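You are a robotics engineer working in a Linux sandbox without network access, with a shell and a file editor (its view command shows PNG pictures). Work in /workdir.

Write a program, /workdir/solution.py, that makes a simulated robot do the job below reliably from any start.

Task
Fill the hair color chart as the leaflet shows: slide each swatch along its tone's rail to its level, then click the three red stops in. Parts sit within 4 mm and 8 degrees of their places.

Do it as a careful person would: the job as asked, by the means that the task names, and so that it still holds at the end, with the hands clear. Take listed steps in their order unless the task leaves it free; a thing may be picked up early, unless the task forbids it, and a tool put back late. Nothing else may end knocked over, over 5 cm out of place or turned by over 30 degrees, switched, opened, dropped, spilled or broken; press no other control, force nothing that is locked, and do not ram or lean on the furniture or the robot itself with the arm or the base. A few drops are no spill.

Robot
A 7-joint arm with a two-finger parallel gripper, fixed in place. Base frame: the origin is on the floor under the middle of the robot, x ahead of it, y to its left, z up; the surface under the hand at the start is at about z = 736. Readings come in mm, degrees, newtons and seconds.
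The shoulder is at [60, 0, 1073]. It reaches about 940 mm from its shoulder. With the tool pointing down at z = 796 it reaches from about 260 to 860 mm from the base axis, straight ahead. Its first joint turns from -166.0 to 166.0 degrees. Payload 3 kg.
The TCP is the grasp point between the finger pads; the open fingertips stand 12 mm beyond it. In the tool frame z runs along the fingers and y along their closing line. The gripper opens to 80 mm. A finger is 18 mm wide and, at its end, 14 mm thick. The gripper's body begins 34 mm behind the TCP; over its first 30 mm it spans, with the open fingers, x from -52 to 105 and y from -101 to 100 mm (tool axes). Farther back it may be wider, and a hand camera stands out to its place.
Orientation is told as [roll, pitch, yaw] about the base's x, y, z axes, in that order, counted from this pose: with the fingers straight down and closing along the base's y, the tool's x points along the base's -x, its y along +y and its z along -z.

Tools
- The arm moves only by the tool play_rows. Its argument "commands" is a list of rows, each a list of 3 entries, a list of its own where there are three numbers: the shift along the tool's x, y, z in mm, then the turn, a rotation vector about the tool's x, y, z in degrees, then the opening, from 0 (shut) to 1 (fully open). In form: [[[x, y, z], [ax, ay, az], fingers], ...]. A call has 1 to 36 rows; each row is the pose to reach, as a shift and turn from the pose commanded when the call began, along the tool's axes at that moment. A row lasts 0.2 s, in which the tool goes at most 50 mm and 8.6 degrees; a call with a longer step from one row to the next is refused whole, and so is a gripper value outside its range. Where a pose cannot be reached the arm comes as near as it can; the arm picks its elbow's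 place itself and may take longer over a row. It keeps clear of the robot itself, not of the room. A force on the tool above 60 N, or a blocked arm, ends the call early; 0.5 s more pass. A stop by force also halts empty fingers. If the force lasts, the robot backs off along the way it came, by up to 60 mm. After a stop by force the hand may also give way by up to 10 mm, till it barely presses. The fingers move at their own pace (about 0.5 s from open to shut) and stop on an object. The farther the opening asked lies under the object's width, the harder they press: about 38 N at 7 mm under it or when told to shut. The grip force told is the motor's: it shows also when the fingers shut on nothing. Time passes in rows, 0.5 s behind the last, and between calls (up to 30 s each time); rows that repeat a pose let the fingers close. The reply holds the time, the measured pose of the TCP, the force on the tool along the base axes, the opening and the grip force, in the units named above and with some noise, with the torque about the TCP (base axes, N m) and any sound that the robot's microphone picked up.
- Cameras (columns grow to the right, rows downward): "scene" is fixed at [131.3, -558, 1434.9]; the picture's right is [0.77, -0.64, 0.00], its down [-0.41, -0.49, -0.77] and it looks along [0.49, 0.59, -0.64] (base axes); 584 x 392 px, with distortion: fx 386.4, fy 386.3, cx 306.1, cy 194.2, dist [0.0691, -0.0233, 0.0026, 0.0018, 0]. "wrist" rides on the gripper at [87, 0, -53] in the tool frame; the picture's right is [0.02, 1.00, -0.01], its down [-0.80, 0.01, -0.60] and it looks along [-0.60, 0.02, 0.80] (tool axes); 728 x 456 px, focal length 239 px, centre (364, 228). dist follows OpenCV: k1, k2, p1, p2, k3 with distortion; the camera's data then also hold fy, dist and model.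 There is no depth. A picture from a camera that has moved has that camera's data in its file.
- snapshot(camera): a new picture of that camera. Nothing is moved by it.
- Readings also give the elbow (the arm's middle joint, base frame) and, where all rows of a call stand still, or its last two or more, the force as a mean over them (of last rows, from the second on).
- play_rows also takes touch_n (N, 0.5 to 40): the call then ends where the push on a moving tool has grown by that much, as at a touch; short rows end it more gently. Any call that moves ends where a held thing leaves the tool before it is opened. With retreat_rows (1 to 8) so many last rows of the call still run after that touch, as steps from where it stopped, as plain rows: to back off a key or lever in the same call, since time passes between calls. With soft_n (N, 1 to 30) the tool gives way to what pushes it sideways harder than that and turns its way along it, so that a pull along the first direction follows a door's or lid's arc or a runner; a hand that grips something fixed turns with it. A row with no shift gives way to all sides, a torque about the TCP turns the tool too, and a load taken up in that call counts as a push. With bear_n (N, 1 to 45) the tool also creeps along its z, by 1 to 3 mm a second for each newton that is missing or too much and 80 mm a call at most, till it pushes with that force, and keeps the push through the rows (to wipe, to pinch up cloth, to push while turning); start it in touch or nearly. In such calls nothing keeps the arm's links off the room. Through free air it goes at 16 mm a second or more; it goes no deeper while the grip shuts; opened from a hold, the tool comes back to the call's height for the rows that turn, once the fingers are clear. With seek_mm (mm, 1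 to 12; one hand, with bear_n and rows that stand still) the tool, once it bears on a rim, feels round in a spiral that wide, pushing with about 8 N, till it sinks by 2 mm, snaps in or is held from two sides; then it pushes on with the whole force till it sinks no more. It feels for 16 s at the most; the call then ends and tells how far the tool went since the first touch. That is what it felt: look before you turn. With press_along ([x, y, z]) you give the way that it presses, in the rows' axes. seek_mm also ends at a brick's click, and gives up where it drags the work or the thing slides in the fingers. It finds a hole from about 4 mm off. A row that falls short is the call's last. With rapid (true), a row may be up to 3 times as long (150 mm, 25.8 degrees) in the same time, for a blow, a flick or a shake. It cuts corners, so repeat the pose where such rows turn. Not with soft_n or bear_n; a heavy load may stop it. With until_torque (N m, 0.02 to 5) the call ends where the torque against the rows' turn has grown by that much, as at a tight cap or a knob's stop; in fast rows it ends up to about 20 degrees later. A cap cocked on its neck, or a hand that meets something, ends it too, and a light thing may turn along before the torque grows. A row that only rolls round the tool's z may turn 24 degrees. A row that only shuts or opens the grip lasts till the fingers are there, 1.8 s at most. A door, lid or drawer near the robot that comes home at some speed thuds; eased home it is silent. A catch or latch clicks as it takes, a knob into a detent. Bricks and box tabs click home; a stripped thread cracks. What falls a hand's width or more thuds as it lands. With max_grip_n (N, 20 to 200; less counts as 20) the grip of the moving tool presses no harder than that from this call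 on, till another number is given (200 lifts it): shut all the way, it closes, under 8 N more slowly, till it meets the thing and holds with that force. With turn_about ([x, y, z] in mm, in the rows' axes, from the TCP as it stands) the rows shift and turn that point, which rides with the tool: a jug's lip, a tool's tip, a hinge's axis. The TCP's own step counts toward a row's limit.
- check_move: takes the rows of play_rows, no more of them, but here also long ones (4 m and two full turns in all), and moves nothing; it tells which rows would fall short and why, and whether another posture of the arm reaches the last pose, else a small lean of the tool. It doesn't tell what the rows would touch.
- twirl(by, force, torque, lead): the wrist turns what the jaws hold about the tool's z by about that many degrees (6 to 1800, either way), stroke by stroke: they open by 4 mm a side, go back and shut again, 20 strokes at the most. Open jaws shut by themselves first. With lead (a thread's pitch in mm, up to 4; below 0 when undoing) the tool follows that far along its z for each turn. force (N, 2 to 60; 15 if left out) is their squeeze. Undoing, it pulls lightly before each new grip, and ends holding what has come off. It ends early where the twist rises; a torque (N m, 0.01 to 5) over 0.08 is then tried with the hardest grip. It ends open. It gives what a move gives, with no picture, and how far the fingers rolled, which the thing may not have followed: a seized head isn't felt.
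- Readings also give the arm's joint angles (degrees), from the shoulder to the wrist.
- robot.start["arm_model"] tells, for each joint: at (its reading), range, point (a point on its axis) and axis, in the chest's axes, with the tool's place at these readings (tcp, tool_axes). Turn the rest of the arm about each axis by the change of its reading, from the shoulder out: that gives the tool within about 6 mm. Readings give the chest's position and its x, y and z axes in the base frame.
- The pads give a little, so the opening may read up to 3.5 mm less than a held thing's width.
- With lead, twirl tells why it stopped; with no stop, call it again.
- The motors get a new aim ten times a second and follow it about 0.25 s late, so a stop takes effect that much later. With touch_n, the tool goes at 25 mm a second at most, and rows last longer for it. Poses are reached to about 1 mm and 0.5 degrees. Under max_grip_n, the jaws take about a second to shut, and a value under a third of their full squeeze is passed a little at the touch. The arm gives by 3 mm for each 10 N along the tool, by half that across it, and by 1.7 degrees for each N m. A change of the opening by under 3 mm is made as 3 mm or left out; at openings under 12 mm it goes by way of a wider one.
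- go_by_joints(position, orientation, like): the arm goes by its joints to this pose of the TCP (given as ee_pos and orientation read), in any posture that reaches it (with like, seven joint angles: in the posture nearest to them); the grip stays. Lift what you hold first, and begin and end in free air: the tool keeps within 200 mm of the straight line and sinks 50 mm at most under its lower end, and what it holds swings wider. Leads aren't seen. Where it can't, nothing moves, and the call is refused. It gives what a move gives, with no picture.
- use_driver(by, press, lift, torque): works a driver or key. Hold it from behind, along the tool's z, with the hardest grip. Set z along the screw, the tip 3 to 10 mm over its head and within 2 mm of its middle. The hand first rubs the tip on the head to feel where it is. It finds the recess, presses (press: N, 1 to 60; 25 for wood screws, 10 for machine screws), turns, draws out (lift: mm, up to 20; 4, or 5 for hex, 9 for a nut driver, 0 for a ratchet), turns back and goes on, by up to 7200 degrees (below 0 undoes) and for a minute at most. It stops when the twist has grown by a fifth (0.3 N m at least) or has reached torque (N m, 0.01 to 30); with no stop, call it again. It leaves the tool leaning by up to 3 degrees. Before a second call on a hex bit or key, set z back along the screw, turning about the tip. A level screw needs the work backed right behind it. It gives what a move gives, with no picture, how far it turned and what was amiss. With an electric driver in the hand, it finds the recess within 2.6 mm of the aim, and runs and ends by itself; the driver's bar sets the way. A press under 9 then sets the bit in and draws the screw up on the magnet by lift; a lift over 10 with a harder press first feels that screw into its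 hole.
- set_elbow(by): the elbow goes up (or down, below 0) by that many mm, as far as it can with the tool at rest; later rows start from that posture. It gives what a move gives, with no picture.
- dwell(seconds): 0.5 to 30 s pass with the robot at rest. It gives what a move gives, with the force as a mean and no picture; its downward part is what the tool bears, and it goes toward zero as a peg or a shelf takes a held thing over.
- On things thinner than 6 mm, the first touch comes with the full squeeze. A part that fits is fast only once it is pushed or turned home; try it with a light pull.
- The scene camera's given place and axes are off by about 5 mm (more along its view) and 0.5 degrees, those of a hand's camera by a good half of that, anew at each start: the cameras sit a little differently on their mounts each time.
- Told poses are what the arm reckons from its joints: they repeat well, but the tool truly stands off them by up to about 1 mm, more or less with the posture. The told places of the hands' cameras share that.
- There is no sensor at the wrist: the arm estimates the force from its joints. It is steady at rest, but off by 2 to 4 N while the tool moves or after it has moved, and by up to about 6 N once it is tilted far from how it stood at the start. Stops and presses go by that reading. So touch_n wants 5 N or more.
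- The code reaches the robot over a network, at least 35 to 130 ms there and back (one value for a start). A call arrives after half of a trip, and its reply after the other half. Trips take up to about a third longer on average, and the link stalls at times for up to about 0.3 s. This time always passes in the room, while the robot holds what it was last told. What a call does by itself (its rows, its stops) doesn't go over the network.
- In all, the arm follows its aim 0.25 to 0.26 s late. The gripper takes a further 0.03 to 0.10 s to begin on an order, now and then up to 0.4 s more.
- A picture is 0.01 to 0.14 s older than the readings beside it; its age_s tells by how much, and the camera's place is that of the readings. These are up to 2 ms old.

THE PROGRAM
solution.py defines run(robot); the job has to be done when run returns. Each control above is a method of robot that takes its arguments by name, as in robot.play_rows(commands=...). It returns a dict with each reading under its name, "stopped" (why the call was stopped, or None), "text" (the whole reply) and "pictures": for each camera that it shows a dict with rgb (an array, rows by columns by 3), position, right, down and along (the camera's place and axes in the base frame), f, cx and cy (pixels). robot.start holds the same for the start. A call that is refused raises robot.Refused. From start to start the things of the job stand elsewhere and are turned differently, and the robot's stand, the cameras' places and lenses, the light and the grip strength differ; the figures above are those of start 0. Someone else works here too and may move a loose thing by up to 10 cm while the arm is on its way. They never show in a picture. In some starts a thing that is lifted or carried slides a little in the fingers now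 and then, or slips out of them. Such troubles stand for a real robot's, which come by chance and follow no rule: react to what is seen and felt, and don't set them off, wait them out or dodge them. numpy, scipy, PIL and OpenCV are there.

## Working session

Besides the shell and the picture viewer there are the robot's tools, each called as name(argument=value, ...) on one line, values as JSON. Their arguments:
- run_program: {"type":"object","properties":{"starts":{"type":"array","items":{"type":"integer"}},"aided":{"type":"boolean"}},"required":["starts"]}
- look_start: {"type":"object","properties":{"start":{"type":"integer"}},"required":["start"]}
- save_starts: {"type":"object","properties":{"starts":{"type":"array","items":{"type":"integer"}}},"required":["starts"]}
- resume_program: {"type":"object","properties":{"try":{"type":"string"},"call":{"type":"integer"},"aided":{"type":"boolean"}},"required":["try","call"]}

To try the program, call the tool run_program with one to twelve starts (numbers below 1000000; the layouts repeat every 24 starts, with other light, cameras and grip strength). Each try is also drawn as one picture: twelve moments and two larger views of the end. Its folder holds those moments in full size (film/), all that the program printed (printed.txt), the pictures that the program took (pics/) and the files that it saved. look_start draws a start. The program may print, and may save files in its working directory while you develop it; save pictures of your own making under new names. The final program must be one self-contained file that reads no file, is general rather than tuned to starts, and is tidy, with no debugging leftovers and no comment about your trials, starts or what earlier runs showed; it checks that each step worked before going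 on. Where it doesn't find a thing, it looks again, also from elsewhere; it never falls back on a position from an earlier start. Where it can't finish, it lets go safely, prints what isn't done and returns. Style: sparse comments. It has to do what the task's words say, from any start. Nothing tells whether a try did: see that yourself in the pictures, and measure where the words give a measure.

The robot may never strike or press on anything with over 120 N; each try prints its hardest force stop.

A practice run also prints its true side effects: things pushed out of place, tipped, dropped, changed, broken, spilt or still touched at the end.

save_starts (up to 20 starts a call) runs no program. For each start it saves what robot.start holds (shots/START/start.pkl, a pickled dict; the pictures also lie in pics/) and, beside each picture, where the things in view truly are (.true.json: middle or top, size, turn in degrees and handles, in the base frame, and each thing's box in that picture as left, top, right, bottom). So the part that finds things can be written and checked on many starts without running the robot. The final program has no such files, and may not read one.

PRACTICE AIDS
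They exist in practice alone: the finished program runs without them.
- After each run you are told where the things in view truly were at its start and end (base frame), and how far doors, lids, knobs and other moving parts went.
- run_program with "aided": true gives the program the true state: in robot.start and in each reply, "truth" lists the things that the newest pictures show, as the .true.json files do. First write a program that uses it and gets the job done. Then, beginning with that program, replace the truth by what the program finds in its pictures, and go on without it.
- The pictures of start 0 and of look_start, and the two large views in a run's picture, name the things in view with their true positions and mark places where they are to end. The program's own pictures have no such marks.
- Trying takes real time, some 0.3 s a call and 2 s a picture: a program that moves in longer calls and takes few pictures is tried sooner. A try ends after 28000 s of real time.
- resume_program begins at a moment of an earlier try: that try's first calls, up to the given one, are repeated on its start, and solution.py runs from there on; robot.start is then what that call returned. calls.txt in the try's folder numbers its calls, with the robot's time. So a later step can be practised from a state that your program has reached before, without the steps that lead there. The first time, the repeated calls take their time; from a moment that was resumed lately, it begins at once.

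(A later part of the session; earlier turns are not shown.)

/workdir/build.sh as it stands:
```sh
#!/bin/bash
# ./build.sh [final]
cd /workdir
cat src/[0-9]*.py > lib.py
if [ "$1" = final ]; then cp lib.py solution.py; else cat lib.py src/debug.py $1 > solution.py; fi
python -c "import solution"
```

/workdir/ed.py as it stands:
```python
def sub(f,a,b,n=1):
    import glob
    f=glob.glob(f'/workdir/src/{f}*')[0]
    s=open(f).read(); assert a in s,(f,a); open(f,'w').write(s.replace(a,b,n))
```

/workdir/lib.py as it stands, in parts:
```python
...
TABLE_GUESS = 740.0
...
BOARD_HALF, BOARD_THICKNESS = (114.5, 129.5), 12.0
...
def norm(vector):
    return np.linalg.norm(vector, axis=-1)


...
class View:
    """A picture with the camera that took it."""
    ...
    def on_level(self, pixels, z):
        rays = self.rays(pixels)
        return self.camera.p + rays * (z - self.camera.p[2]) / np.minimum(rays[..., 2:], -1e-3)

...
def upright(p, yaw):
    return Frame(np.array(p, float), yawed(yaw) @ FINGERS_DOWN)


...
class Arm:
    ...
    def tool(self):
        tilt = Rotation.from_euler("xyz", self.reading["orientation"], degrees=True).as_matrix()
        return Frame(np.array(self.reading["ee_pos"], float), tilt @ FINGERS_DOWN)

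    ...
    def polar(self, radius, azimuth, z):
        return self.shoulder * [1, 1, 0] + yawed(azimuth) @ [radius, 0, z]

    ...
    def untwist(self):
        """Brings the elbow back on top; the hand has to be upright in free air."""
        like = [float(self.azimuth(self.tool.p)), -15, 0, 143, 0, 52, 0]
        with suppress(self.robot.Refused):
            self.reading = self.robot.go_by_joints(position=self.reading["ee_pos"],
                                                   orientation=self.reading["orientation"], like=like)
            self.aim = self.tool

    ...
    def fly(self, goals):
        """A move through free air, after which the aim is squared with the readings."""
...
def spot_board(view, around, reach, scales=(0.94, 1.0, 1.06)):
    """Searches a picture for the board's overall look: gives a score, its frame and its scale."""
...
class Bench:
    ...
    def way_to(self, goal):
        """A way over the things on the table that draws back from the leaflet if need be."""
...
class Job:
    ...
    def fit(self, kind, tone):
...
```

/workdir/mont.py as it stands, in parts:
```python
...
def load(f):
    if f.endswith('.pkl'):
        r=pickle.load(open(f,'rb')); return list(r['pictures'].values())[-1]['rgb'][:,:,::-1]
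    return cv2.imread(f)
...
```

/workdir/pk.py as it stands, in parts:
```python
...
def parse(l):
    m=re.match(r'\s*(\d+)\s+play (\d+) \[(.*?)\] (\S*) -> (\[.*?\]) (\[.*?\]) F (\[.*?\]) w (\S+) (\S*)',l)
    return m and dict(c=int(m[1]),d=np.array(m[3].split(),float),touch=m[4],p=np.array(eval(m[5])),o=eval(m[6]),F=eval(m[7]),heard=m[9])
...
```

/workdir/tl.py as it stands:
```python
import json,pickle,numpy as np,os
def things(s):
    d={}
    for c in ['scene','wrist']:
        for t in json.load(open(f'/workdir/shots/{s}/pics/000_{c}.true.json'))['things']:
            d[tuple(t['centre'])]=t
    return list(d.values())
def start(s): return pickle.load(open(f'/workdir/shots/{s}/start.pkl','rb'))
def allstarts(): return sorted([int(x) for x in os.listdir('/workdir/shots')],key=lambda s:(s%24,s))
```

View /workdir/v/leaflets.png

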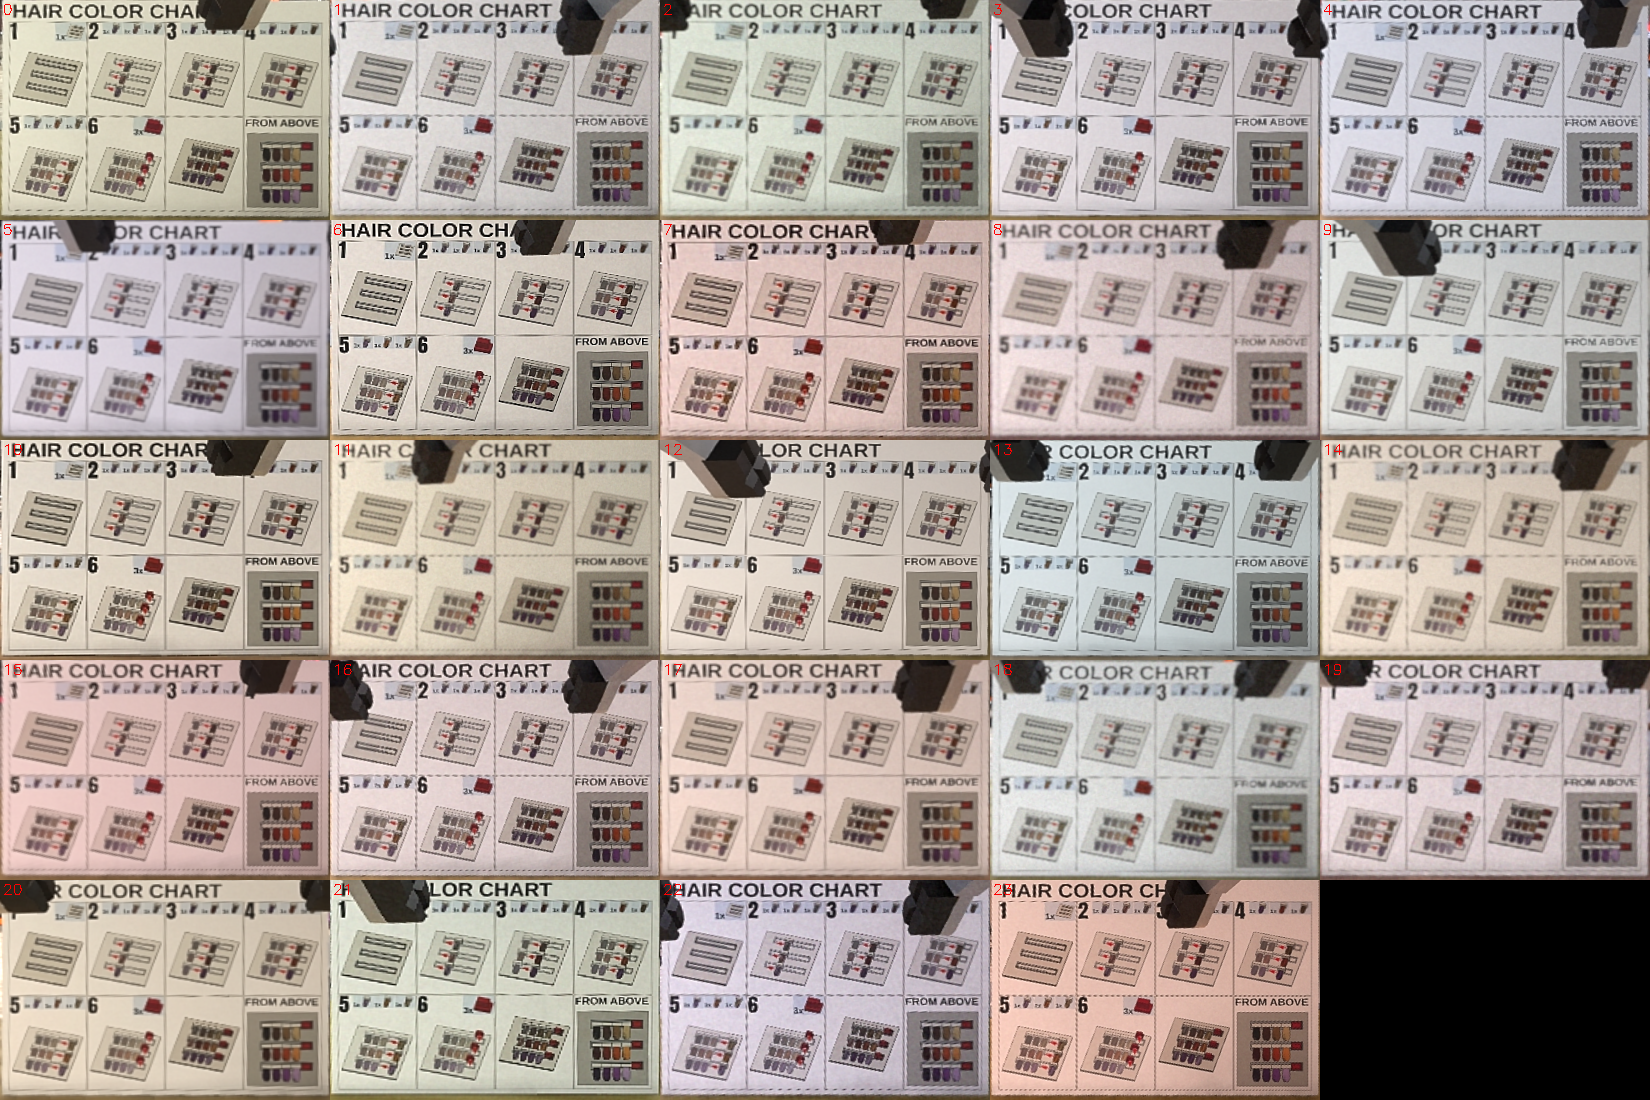

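```bash
cd /workdir; cat src/55_fallen.py; sed -n '/^def triangulate/,/^@dataclass/p' src/40_board.py; awk 'length>120' lib.py | wc -l; awk 'length>110' lib.py | wc -l; python -m pyflakes lib.py 2>&1 | head; python - <<'E'
import re,collections
s=open('/workdir/lib.py').read()
names=re.findall(r'def (\w+)',s)+re.findall(r'^([A-Z_]+) =',s,flags=re.M)+re.findall(r'self\.(\w+) =',s)
print([n for n in set(names) if len(re.findall(r'\b'+n+r'\b',s))<2])
E
```

```text
def box_edges(kind):
    """The edges of a part's two rigid boxes, each by its ends."""
    return np.array([(a, b) for box in boxes_of(kind, 1.0)[:2] for a, b in itertools.combinations(corners(box), 2)
                     if np.count_nonzero(a - b) == 1 and norm(a - b) > 5])


@lru_cache(maxsize=None)
def wire_model(kind, step):
    """Points on a part's edges and strands, their directions, and from which sides each is seen."""
    lines = list(box_edges(kind))
    if kind != STOP:
        for side in (-1, 1):
            strand = np.array(HAIR_SIDE) * [side, 1, 1]
            lines += zip(strand, strand[1:])
    samples = [(a + (b - a) * (k + 0.5) / count, unit(b - a))
               for a, b in lines for count in [max(1, round(norm(b - a) / step))] for k in range(count)]
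    points, directions = np.moveaxis(np.float32(samples), 1, 0)
    sides = unit(np.indices((13, 13, 13)).reshape(3, -1).T - 6.01)
    seen = np.ones((len(sides), len(points)), bool)
    for box in boxes_of(kind, 1.0):
        box = box + [[0.4], [-0.4]]
        reach = (box[:, None, None] - points) / sides[:, None]
        enter, leave = reach.min(0).max(-1), reach.max(0).min(-1)
        seen &= (enter > leave) | (enter < 0)
    return points, directions, seen


class EdgeView:
    """How strongly a picture shows an edge, by place, direction and slack."""

    def __init__(self, view, weight):
        self.view = view
        gy, gx = np.gradient(blur(np.log(view.rgb + 25), 0.7), axis=(0, 1))
        xx, xy, yy = [blur((a * b).mean(2), 0.8) for a, b in ((gx, gx), (gx, gy), (gy, gy))]
        across = [np.sqrt(abs(xx * np.sin(a) ** 2 - xy * np.sin(2 * a) + yy * np.cos(a) ** 2))
                  for a in np.radians(np.arange(0, 180, 15, dtype=np.float32))]
        maps = []
        for k in range(12):
            ridge = across[k] - np.maximum(2 * across[k - 6], 1.15 * blur(across[k], 2.5))
            strength = np.maximum(ridge - 0.003, 0)
            sharp = strength / (cv2.dilate(strength, np.ones((3, 3))) + 0.005) * weight * view.clear
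            maps.append([sharp] + [blur(cv2.dilate(sharp, np.ones((size, size))), size / 3) for size in (3, 5)])
        self.maps = np.moveaxis(np.float32(maps), 1, 0)

    def support(self, points, directions, slack):
        pixels = self.view.project(points)
        dx, dy = np.moveaxis(self.view.project(points + directions) - pixels, -1, 0)
        way = np.round(np.arctan2(dy, dx) * 12 / np.pi).astype(int) % 12
        inside = np.clip(pixels, 0, np.array(self.maps.shape[:1:-1]) - 1)
        column, row = np.moveaxis(np.round(inside).astype(int), -1, 0)
        return self.maps[slack, way, row, column] * (inside == pixels).all(-1)


def space_lines(edge_views, around, reach, lengths):
    """Straight edges of about these lengths that the pictures agree on, above the point `around`."""
    heights = around[2] + np.arange(0, 72, 1.5)
    found = []
    for edge_view in edge_views:
        view = edge_view.view
        lines = [cv2.createLineSegmentDetector(0, 0.8, 0.6, 1.0).detect(np.uint8(16 * np.sqrt(channel)))[0]
                 for channel in (view.rgb[..., 0], view.rgb[..., 1])]
        for ends in np.vstack([np.zeros((0, 1, 4))] + [some for some in lines if some is not None]).reshape(-1, 2, 2):
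            a, b = [view.on_level(end, heights[:, None]) for end in ends]
            if norm(ends[1] - ends[0]) < 10 or norm((a - around)[:, :2]).min() > reach:
                continue
            a, b = np.broadcast_arrays(a[:, None], b)
            fits = (abs(norm(b - a)[..., None] + 1.5 - lengths).min(-1) < 3) & (norm((a - around)[..., :2]) < reach)
            if fits.any():
                a, b = a[fits, None], b[fits, None]
                points = a + (b - a) * np.linspace(0.1, 0.9, 5)[:, None]
                support = sum(other.support(points, unit(b - a), 0).mean(1) for other in edge_views)
                best = support.argmax()
                found.append((support[best] * norm(b - a)[best, 0] ** 0.3, a[best, 0], b[best, 0]))
    distinct = []
    for _, a, b in sorted(found, key=lambda line: -line[0]):
        if all(norm(a + b - c - d) > 5 for c, d in distinct):
            distinct.append((a, b))
            yield a, b


def shortest_turn(a, b):
    """The rotation vector that takes one direction to another."""
    return unit(np.cross(a, b + np.array([1e-6, 2e-6, 3e-6]))) * angle(a, b)


def poses_on_line(a, b, edges):
    """Places and turns of a part that put one of its edges on the line from a to b."""
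    spins = turn(np.arange(0, 360, 15)[:, None] * unit(b - a))
    for start, end in np.vstack([edges, edges[:, ::-1]]):
        if abs(norm(b - a) + 1.5 - norm(end - start)) < 3.5:
            turns = spins @ turn(shortest_turn(end - start, b - a))
            yield (a + b) / 2 - turns @ (start + end) / 2, turns


def unexplained_edges(view, kind, scale, white, known):
    """The edges in a picture that may belong to a part of this kind other than the known ones."""
    weight = np.ones_like(view.gray)
    for part in known:
        for ends in view.project(part.frame(box_edges(part.kind) * scale)):
            cv2.polylines(weight, [np.round(ends).astype(np.int32)], False, 0.2, 3)
    if kind == STOP:
        weight *= cv2.dilate(ramp(redness(view, white), 0.12, 0.2), np.ones((5, 5)))
    return EdgeView(view, weight)


def fit_fallen(edge_views, kind, scale, around, reach, room):
    """Finds a part in any posture by its edges; `room` gives the distance of points from other things."""
    edges, boxes = box_edges(kind) * scale, boxes_of(kind, scale)[:2]
    middle = boxes[0].mean(0)
    hull = np.vstack([middle, *map(corners, boxes)])

    def rate(places, turns, step, slack):
        points, directions, seen = wire_model(kind, step)
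        flipped = turns.transpose(0, 2, 1)
        points, directions = points * scale @ flipped + places[:, None], directions @ flipped
        total = count = 0
        for edge_view in edge_views:
            side = unit(np.einsum("ni,nij->nj", edge_view.view.camera.p - places, turns) - middle)
            shown = seen[np.round(6 * side + 6).astype(int) @ [169, 13, 1]]
            total += (edge_view.support(points, directions, slack) * shown).sum(1)
            count += shown.sum(1)
        return total / count

    def best_free(places, turns, scores, keep):
        gaps = room((hull @ turns.transpose(0, 2, 1) + places[:, None]).reshape(-1, 3)).reshape(-1, len(hull))
        free = np.flatnonzero((gaps.min(1) > -5) & (gaps.min(1) < 9) & (gaps[:, 0] > 4))
        best = free[np.argsort(-scores[free])[:keep]]
        return places[best], turns[best]

    lines = (line for line in space_lines(edge_views, around, reach, np.unique(norm(edges[:, 1] - edges[:, 0])))
             if room(np.mean(line, 0)[None])[0] > 3)
    poses = [pose for line in itertools.islice(lines, 60) for pose in poses_on_line(*line, edges)]
    if not poses:
        return None
    places, turns = map(np.concatenate, zip(*poses))
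    places, turns = best_free(places, turns, np.zeros(len(places)), None)
    scores = rate(places, turns, 8, 2)
    random = np.random.default_rng(0)
    for keep, step, slack, spread in ((400, 8, 2, 1.5), (120, 8, 2, 1), (60, 6, 1, 0.7), (25, 4, 0, 0.4), (6, 2, 0, 0.2)):
        places, turns = best_free(places, turns, scores, keep)
        if not len(places):
            return None
        scores = rate(places, turns, step, slack)
        for _ in range(min(100, 8000 // keep)):
            new_turns = turn(random.normal(0, 3 * spread, places.shape)) @ turns
            new_places = places + (turns - new_turns) @ middle + random.normal(0, spread, places.shape)
            new_scores = rate(new_places, new_turns, step, slack)
            better = new_scores > scores
            places[better], turns[better], scores[better] = new_places[better], new_turns[better], new_scores[better]
    best = scores.argmax()
    return Part(kind, Frame(places[best], turns[best]), scores[best])


def triangulate(views):
    """Points in space of the features that pairs of pictures share."""
    sift, matcher = cv2.SIFT_create(contrastThreshold=0.02), cv2.BFMatcher()
    features = []
    for view in views:
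        keys, codes = sift.detectAndCompute(view.gray.astype(np.uint8), view.clear.astype(np.uint8))
        if len(keys) > 1:
            features.append((view.camera.p, view.rays([key.pt for key in keys]), codes))
    points = []
    for (pa, rays_a, codes_a), (pb, rays_b, codes_b) in itertools.combinations(features, 2):
        for best, second in matcher.knnMatch(codes_a, codes_b, 2):
            a, b = rays_a[best.queryIdx], rays_b[best.trainIdx]
            if best.distance < 0.8 * second.distance and a @ b < 0.99:
                ta, tb = np.linalg.solve([[1, -a @ b], [a @ b, -1]], [a @ (pb - pa), b @ (pb - pa)])
                if min(ta, tb) > 100 and norm(pa + ta * a - pb - tb * b) < 2:
                    points.append(pa + ta * a)
    return np.reshape(points, (-1, 3))


@dataclass
1
19
python3.13: No module named pyflakes
['run', '__matmul__', '__call__']
```

```bash
cd /workdir && python - <<'E'
from ed import sub
sub('30','''    def untwist(self):
        """Brings the elbow back on top; the hand has to be upright in free air."""
        like = [float(self.azimuth(self.tool.p)), -15, 0, 143, 0, 52, 0]
        with suppress(self.robot.Refused):
            self.reading = self.robot.go_by_joints(position=self.reading["ee_pos"],
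                                                   orientation=self.reading["orientation"], like=like)
''','''    def untwist(self, place):
        """Brings the elbow back on top, with the hand upright at a place in free air."""
        azimuth = float(self.azimuth(place))
        with suppress(self.robot.Refused):
            self.reading = self.robot.go_by_joints(position=place.tolist(), orientation=[0, 0, azimuth],
                                                   like=[azimuth, -15, 0, 143, 0, 52, 0])
''')
sub('60','''            arm.fly(self.way_to(upright(arm.polar(420, azimuth, self.table + 280), azimuth)))
            arm.untwist()
''','''            aloft = upright(arm.polar(420, azimuth, self.table + 280), azimuth)
            arm.fly(self.way_to(aloft))
            if norm(arm.tool.p - aloft.p) < 120:
                arm.untwist(aloft.p)
''')
sub('60','''        middle = np.array([560, 220, TABLE_GUESS + BOARD_THICKNESS])
        yield spot_board(View(arm.robot.start["pictures"]["scene"]), middle, 420)[1].p
''','''        scene = View(arm.robot.start["pictures"]["scene"])
        middle = scene.on_level(scene.centre, TABLE_GUESS + BOARD_THICKNESS)
        yield spot_board(scene, middle, 420)[1].p
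''')
sub('55','''    for keep, step, slack, spread in ((400, 8, 2, 1.5), (120, 8, 2, 1), (60, 6, 1, 0.7), (25, 4, 0, 0.4), (6, 2, 0, 0.2)):
''','''    rounds = (400, 8, 2, 1.5), (120, 8, 2, 1), (60, 6, 1, 0.7), (25, 4, 0, 0.4), (6, 2, 0, 0.2)
    for keep, step, slack, spread in rounds:
''')
sub('70','needed = max(1, sum(other == kind for other, _ in self.to_do))','needed = sum(other == kind for other, _ in self.to_do)')
sub('70','''                    return bench.fitted.append(bench.loose.pop())
''','''                    bench.fitted.append(bench.loose.pop())
                    self.to_do.remove((kind, tone))
                    return
''')
sub('70','''        self.fit(label, label[1])
''','''        self.to_do.insert(0, (label, label[1]))
        self.fit(*self.to_do[0])
''')
sub('70','''            self.fit(*self.to_do[0])
            self.to_do.pop(0)
''','''            self.fit(*self.to_do[0])
''')
E
./build.sh; timeout 560 python - <<'E'
from lib import *
from tl import start
import json,glob
for s in list(range(24))+[29,32,43,58,67,96]:
    st=start(s); v=View(st['pictures']['scene']); m=v.on_level(v.centre,752)
    T=json.load(open(f'shots/{s}/pics/000_scene.true.json')); T=T if isinstance(T,list) else T.get('things',T)
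    c=np.array([t for t in T if 'board' in t['name']][0]['centre'])
    sc,B,_=spot_board(v,m,420); print(f"{s}:{norm(m-c):.0f}/{sc:.2f}/{norm((B.p-c)[:2]):.0f}",end='  ',flush=True)
E
```

```text
0:23/0.88/13  1:179/0.89/4  2:97/0.87/32  3:63/0.89/11  4:163/0.89/16  5:19/0.89/9  6:152/0.91/5  7:142/0.91/10  8:93/0.92/1  9:112/0.87/11  10:142/0.91/13  11:94/0.91/8  12:128/0.84/4  13:179/0.91/15  14:78/0.85/18  15:127/0.88/20  16:85/0.89/12  17:126/0.91/15  18:82/0.85/24  19:146/0.89/16  20:47/0.89/15  21:157/0.91/9  22:36/0.84/4  23:69/0.88/12  29:36/0.86/15  32:126/0.88/13  43:118/0.91/6  58:61/0.89/21  67:193/0.88/13  96:53/0.89/7  
```

```bash
cd /workdir && cat build.sh && wc -l src/*.py
```

```text
#!/bin/bash
# ./build.sh [final]
cd /workdir
cat src/[0-9]*.py > lib.py
if [ "$1" = final ]; then cp lib.py solution.py; else cat lib.py src/debug.py $1 > solution.py; fi
python -c "import solution"
  165 src/10_base.py
   64 src/20_view.py
  161 src/30_arm.py
  209 src/40_board.py
  150 src/50_parts.py
  154 src/55_fallen.py
  115 src/58_grasps.py
  279 src/60_bench.py
  327 src/70_job.py
   42 src/collect.py
   41 src/collect2.py
   73 src/debug.py
   22 src/droptest.py
   23 src/elbow.py
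   20 src/lean.py
   33 src/motion0.py
 1878 total
```

```bash
cd /workdir && ./build.sh && wc solution.py && python -c "import ast;ast.parse(open('solution.py').read())"
```

```text
 1697  9249 78857 solution.py
```

```bash
cd /workdir && cat src/10_base.py src/20_view.py src/30_arm.py
```

```text
"""Fills the hair color chart: twelve swatches slid along their rails, then three stops clicked in.

Lengths are in mm and angles in degrees. The sizes of the chart and its parts are nominal:
they are multiplied by a scale that is measured on the board.
"""
import copy
import itertools
from contextlib import suppress
from dataclasses import dataclass
from functools import lru_cache, partial

import cv2
import numpy as np
from scipy import ndimage
from scipy.optimize import least_squares, minimize
from scipy.spatial.transform import Rotation

UP = np.array([0.0, 0.0, 1.0])
TABLE_GUESS = 740.0

LEVELS, TONES = "3579", "NCV"
LABELS = [level + tone for level in LEVELS for tone in TONES]
STOP = "stop"

# Board frame: origin in the middle of the printed face, x along the rails toward their pockets.
BOARD_HALF, BOARD_THICKNESS = (114.5, 129.5), 12.0
RAIL_Y = {"N": 85.0, "C": 12.0, "V": -61.0}
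LEVEL_X = {"3": -52.0, "5": -20.0, "7": 12.0, "9": 44.0}
POCKET_X = 77.4

# Part frame: origin in the middle of the top face, x along it, a swatch's hair toward -y.
# Boxes are given by two opposite corners; the first box is the one that is gripped.
PART_HEIGHT = 26.0
SWATCH_BOXES = np.array([[[-15.8, -6.5, -22], [15.8, 6.5, 0]],
                         [[-15.8, -11, -26], [15.8, 11, -22]],
                         [[-12, -54, -23], [12, -6.5, -13.5]]])
STOP_BOXES = np.array([[[-12.0, -6, -18], [12, 6, 0]],
                       [[-16, -11, -26], [16, 11, -18]]])
HAIR_SIDE = ((10, -6.5, -14.5), (12, -25, -15.5), (11.5, -40, -18), (7, -53, -21))

# Outlines of the printed characters, 100 units high, around their middles.
GLYPHS = {
    "3": "-8,50 -15,48 -23,43 -29,36 -33,25 -15,23 -12,30 -4,35 5,35 11,31 13,24 12,16 6,10 -9,9 "
         "-9,-6 3,-6 11,-10 15,-15 15,-26 7,-33 -3,-34 -12,-29 -16,-21 -35,-23 -30,-37 -20,-46 "
         "-8,-50 9,-50 25,-42 33,-30 35,-20 31,-9 25,-3 13,2 22,6 28,12 32,21 31,30 27,40 16,48 9,50",
    "5": "-29,50 -32,-6 -14,-5 -6,1 4,1 13,-5 15,-12 15,-23 12,-29 4,-34 -8,-33 -13,-29 -17,-22 "
         "-35,-24 -29,-38 -24,-43 -13,-48 -4,-50 6,-49 17,-46 26,-40 33,-28 35,-11 32,-1 25,9 13,15 "
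         "-2,16 -14,11 -12,35 29,35 29,50",
    "7": "-34,50 -34,34 15,34 -4,4 -13,-16 -17,-29 -19,-50 1,-50 2,-31 6,-18 16,6 34,34 34,50",
    "9": "-7,50 -22,45 -29,36 -33,27 -33,8 -28,-3 -22,-9 -15,-13 2,-13 16,-5 13,-22 7,-31 -1,-34 "
         "-9,-33 -15,-25 -32,-27 -27,-39 -18,-47 -6,-50 4,-49 18,-43 28,-29 33,-12 34,2 33,16 28,34 "
         "19,44 9,49 | -3,35 7,33 13,22 13,9 8,3 3,0 -4,0 -12,5 -15,14 -15,22 -13,28 -8,34",
    "N": "-43,50 -43,-50 -24,-50 -25,26 19,-50 43,-50 43,50 24,50 25,-26 -19,50",
    "C": "-13,48 -30,40 -41,25 -46,4 -43,-20 -34,-36 -19,-46 -3,-50 9,-50 21,-47 36,-38 46,-23 29,-16 "
         "23,-26 14,-33 -1,-34 -12,-31 -18,-26 -23,-16 -26,-4 -26,6 -20,23 -15,29 -5,34 9,34 22,27 "
         "28,18 45,23 36,38 21,47 6,50",
    "V": "47,50 26,50 0,-32 -26,50 -47,50 -10,-50 10,-50",
}


class Trouble(Exception):
    """A step did not work out."""


class Blocked(Trouble):
    """Something keeps a part out of its pocket."""


def turn(vector):
    return Rotation.from_rotvec(np.asarray(vector, float), degrees=True).as_matrix()


def rotvec(matrix):
    return Rotation.from_matrix(matrix).as_rotvec(degrees=True)


def yawed(yaw):
    c, s = np.cos(np.radians(yaw)), np.sin(np.radians(yaw))
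    return np.array([[c, -s, 0], [s, c, 0], [0, 0, 1.0]])


def heading(vector):
    return np.degrees(np.arctan2(vector[1], vector[0]))


def wrap(degrees, middle=0.0):
    return (degrees - middle + 180) % 360 - 180 + middle


def norm(vector):
    return np.linalg.norm(vector, axis=-1)


def unit(vector):
    return vector / np.maximum(norm(vector), 1e-9)[..., None]


def angle(a, b):
    return np.degrees(np.arccos(np.clip((unit(a) * unit(b)).sum(-1), -1, 1)))


def corners(box):
    return np.array(list(itertools.product(*np.transpose(box))), float)


def lattice(box, step):
    """Points all over a box's surface."""
    low, high = np.array(box, float)
    ticks = [np.linspace(a, b, int(np.ceil((b - a) / step)) + 1) for a, b in zip(low, high)]
    points = np.stack(np.meshgrid(*ticks), -1).reshape(-1, 3)
    return points[((points == low) | (points == high)).any(1)]


def box_distance(points, box):
    """Distance of points from a box, negative inside it."""
    out = np.maximum(box[0] - points, points - box[1])
    return norm(np.maximum(out, 0)) + np.minimum(out.max(-1), 0)


def raster(half_x, half_y, pitch):
    """Points of the xy plane, laid out as the pixels of a picture seen from above."""
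    nx, ny = int(round(half_x / pitch)), int(round(half_y / pitch))
    x, y = np.meshgrid(np.arange(-nx, nx + 1), np.arange(ny, -ny - 1, -1))
    return np.stack([x, y, 0 * x], -1) * float(pitch)


def standardized(values):
    return unit(values - values.mean(-1, keepdims=True))


def blur(image, sigma):
    return cv2.GaussianBlur(image, (0, 0), sigma)


@dataclass
class Frame:
    p: np.ndarray
    R: np.ndarray

    def __call__(self, points):
        return np.asarray(points, float) @ self.R.T + self.p

    def __matmul__(self, other):
        return Frame(self(other.p), self.R @ other.R)

    def inverse(self):
        return Frame(-self.p @ self.R, self.R.T)

    def local(self, points):
        return (points - self.p) @ self.R

    def shifted(self, by):
        return Frame(self.p + by, self.R)

    def at_height(self, z):
        return self.shifted(UP * (z - self.p[2]))

    def nudged(self, shift, by=(0, 0, 0)):
        return self @ Frame(np.asarray(shift, float), turn(by))

    @property
    def yaw(self):
        return heading(self.R[:, 0])


def finger_boxes(opening):
    """Pads and flared upper parts of the fingers, in the tool frame."""
    y = opening / 2
    one = [[[-9, y, -7], [9, y + 14, 12]], [[-10, y + 8, -36], [10, y + 28, -9]]]
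    return one + [[[a[0], -b[1], a[2]], [b[0], -a[1], b[2]]] for a, b in one]


class View:
    """A picture with the camera that took it."""

    def __init__(self, picture):
        self.rgb = np.asarray(picture["rgb"], np.float32)
        self.gray = self.rgb.mean(2)
        u, _, vt = np.linalg.svd(np.array([picture[axis] for axis in ("right", "down", "along")]).T)
        self.camera = Frame(np.array(picture["position"], float), u @ vt)
        self.focal = np.array([picture["f"], picture.get("fy", picture["f"])])
        self.centre = np.array([picture["cx"], picture["cy"]]) - 0.5
        self.distortion = picture.get("dist")
        self.clear = np.ones(self.gray.shape, np.float32)

    def corrected(self, fix):
        view = copy.copy(self)
        view.camera = self.camera.nudged(fix[:3], fix[3:])
        return view

    def project(self, points):
        local = self.camera.local(points)
        xy = local[..., :2] / np.maximum(local[..., 2:], 1.0)
        if self.distortion is not None:
            r2 = np.minimum((xy ** 2).sum(-1, keepdims=True), 1.5)
            xy = xy * (1 + self.distortion[0] * r2 + self.distortion[1] * r2 ** 2)
        return np.clip(xy * self.focal + self.centre, -9999, 9999)

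    def rays(self, pixels):
        xy = (np.asarray(pixels) - self.centre) / self.focal
        return unit(np.concatenate([xy, np.ones_like(xy[..., :1])], -1) @ self.camera.R.T)

    def on_level(self, pixels, z):
        rays = self.rays(pixels)
        return self.camera.p + rays * (z - self.camera.p[2]) / np.minimum(rays[..., 2:], -1e-3)

    def sample(self, image, points):
        pixels = self.project(points).astype(np.float32)
        if pixels.ndim == 2:
            return cv2.remap(image, pixels[None], None, cv2.INTER_LINEAR)[0]
        return cv2.remap(image, pixels, None, cv2.INTER_LINEAR)

    def shows(self, points):
        return self.sample(self.clear, np.reshape(points, (-1, 3))).min() > 0.99

    def pixel_size(self, point):
        """The side of a pixel on a level surface at this point."""
        pixels = self.project(point + np.array([[0, 0, 0], [1, 0, 0], [0, 1, 0]]))
        return 1 / np.sqrt(abs(np.linalg.det(pixels[1:] - pixels[0])) + 1e-4)

    def paint(self, image, points, value):
        hull = cv2.convexHull(np.round(self.project(points)).astype(np.int32))
        cv2.fillConvexPoly(image, hull, value)

    def hide_hand(self, tool, opening):
        for box in finger_boxes(opening) + [[[-22, -100, -60], [22, 100, -35]]]:
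            self.paint(self.clear, tool(corners(np.array(box) + [[-2], [2]])), 0)


FINGERS_DOWN = np.diag([-1.0, 1.0, -1.0])
HAND_POINTS = np.vstack([lattice(box, 12) for box in (
    [[-22, -100, -60], [22, 100, -34]], [[-32, -103, -105], [32, 103, -60]],
    [[-52, -30, -105], [-22, 30, -45]], [[65, -20, -90], [97, 20, -47]],
    [[97, -20, -90], [110, 20, -58]], [[-60, -60, -250], [60, 60, -105]])])


def upright(p, yaw):
    return Frame(np.array(p, float), yawed(yaw) @ FINGERS_DOWN)


def lean_of(tool):
    """The turn that takes straight-down fingers to those of this pose."""
    axis = np.cross(-UP, tool.R[:, 2])
    return unit(axis) * np.degrees(np.arctan2(norm(axis), -tool.R[2, 2]))


class Arm:
    """Moves the tool to poses in the base frame and takes pictures with the hand's camera."""

    def __init__(self, robot):
        self.robot = robot
        self.reading = robot.start
        self.aim = self.tool
        self.opening = self.width
        self.sounds = []
        self.passed = self.aim.p
        self.camera_fix = np.zeros(6)
        self.mount = self.tool.inverse() @ View(robot.start["pictures"]["wrist"]).camera
        self.shoulder = np.array(robot.start["chest position"]) + [60, 0, 0]

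    @property
    def tool(self):
        tilt = Rotation.from_euler("xyz", self.reading["orientation"], degrees=True).as_matrix()
        return Frame(np.array(self.reading["ee_pos"], float), tilt @ FINGERS_DOWN)

    @property
    def width(self):
        return self.reading["gripper_width"]

    @property
    def force(self):
        return np.array(self.reading["ft_force"])

    def azimuth(self, p):
        return heading(p - self.shoulder)

    def radius(self, p):
        return norm((p - self.shoulder)[..., :2])

    def polar(self, radius, azimuth, z):
        return self.shoulder * [1, 1, 0] + yawed(azimuth) @ [radius, 0, z]

    def posture(self, tool):
        """The distance from shoulder to wrist and the last joint's angle at this pose, roughly."""
        along = tool.R[:, 2]
        out = tool.p - self.shoulder
        out = unit(out - along * (out @ along))
        stretch = norm(tool.p - 207 * along - 88 * out - self.shoulder)
        return stretch, wrap(-heading([-out @ tool.R[:, 0], -out @ tool.R[:, 1]]), -45)

    def reaches(self, tool, stretch_limit=714):
        stretch, roll = self.posture(tool)
        return 225 < stretch < stretch_limit and -200 < roll < 110

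    def is_twisted(self):
        return abs(self.reading["joint angles"][2]) > 70

    def untwist(self, place):
        """Brings the elbow back on top, with the hand upright at a place in free air."""
        azimuth = float(self.azimuth(place))
        with suppress(self.robot.Refused):
            self.reading = self.robot.go_by_joints(position=place.tolist(), orientation=[0, 0, azimuth],
                                                   like=[azimuth, -15, 0, 143, 0, 52, 0])
            self.aim = self.tool

    def path(self, start, goal, step):
        """Poses along a straight way that rounds the base and keeps the wrist within its turn."""
        leans = [lean_of(pose) for pose in (start, goal)]
        spins = [wrap(heading(-turn(-lean) @ pose.R[:, 0]) - self.azimuth(pose.p), 45)
                 + self.azimuth(pose.p) for lean, pose in zip(leans, (start, goal))]
        nearest = min(self.radius(start.p), self.radius(goal.p), 400)

        def between(t):
            p = start.p + t * (goal.p - start.p)
            p = self.polar(max(self.radius(p), nearest), self.azimuth(p), p[2])
            lean = turn(leans[0] + t * (leans[1] - leans[0]))
            return Frame(p, lean @ yawed(spins[0] + t * (spins[1] - spins[0])) @ FINGERS_DOWN)

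        fine = [between(t) for t in np.linspace(0, 1, 11)]
        pace = max(max(norm(b.p - a.p) / step, norm(rotvec(a.R.T @ b.R)) / 7.5)
                   for a, b in zip(fine, fine[1:]))
        count = max(1, int(np.ceil(10 * pace - 1e-6)))
        return [between((k + 1) / count) for k in range(count)]

    def rows(self, poses):
        return [[self.aim.local(pose.p).tolist(), rotvec(self.aim.R.T @ pose.R).tolist(),
                 float(np.clip(self.opening / 80, 0, 1))] for pose in poses]

    def can_get_to(self, goal):
        poses = self.path(self.aim, goal, 40)
        rows = self.rows(poses[::-1 - len(poses) // 36][::-1])
        return "would fall short" not in self.robot.check_move(commands=rows)

    def play(self, poses, **options):
        """Runs through the poses; False if the arm stopped early, for a cause near `passed`."""
        for first in range(0, len(poses), 36):
            batch = poses[first:first + 36]
            self.reading = self.robot.play_rows(commands=self.rows(batch), **options)
            if self.reading.get("heard"):
                self.sounds.append(str(self.reading["heard"]))
            if self.reading["stopped"]:
                way = np.array([pose.p for pose in [self.aim] + batch])
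                self.passed = way[max(norm(way - self.tool.p).argmin() - 2, 0)]
                self.aim = self.tool
                return False
            self.aim = batch[-1]
            self.passed = self.aim.p
        return True

    def move(self, goal, step=40, **options):
        return self.play(self.path(self.aim, goal, step), **options)

    def fly(self, goals):
        """A move through free air, after which the aim is squared with the readings."""
        stops, step = [self.aim] + list(goals), 40 if self.opening else 20
        poses = [pose for a, b in zip(stops, stops[1:]) for pose in self.path(a, b, step)]
        if not self.play(poses + poses[-1:]):
            raise Trouble("the arm was stopped on its way")
        twist = rotvec(self.aim.R.T @ self.tool.R)
        arrived = norm(self.tool.p - self.aim.p) < 4 and norm(twist) < 2
        self.aim = Frame(self.tool.p, self.aim.R @ turn(twist * (0.25 if arrived else 1)))
        return arrived

    def feel(self, goal, force=7, step=5):
        """A straight move that ends at a touch; True if it met nothing."""
        start = self.aim
        arrived = self.move(goal, step, touch_n=force)
        if not arrived:
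            way = unit(goal.p - start.p)
            self.aim = Frame(start.p + way * ((self.tool.p - start.p) @ way), goal.R)
        return arrived

    def grip(self, opening):
        self.opening = opening
        self.play([self.aim] * 5)

    def look(self):
        view = View(self.robot.snapshot(camera="wrist")["pictures"]["wrist"])
        tool = view.camera @ self.mount.inverse()
        view = view.corrected(self.camera_fix)
        view.hide_hand(tool, self.width)
        return view

    def viewpoint(self, target, yaw, distance, pitch=0.0, off_axis=15.0):
        """The tool's pose from which the camera sees the target clear of the fingers."""
        tool = Frame(np.zeros(3), yawed(yaw) @ turn([0, pitch, 0]) @ FINGERS_DOWN)
        sight = (tool @ self.mount).nudged([0, 0, 0], [off_axis, 0, 0])
        return tool.shifted(target - sight([0, 0, distance]))
```

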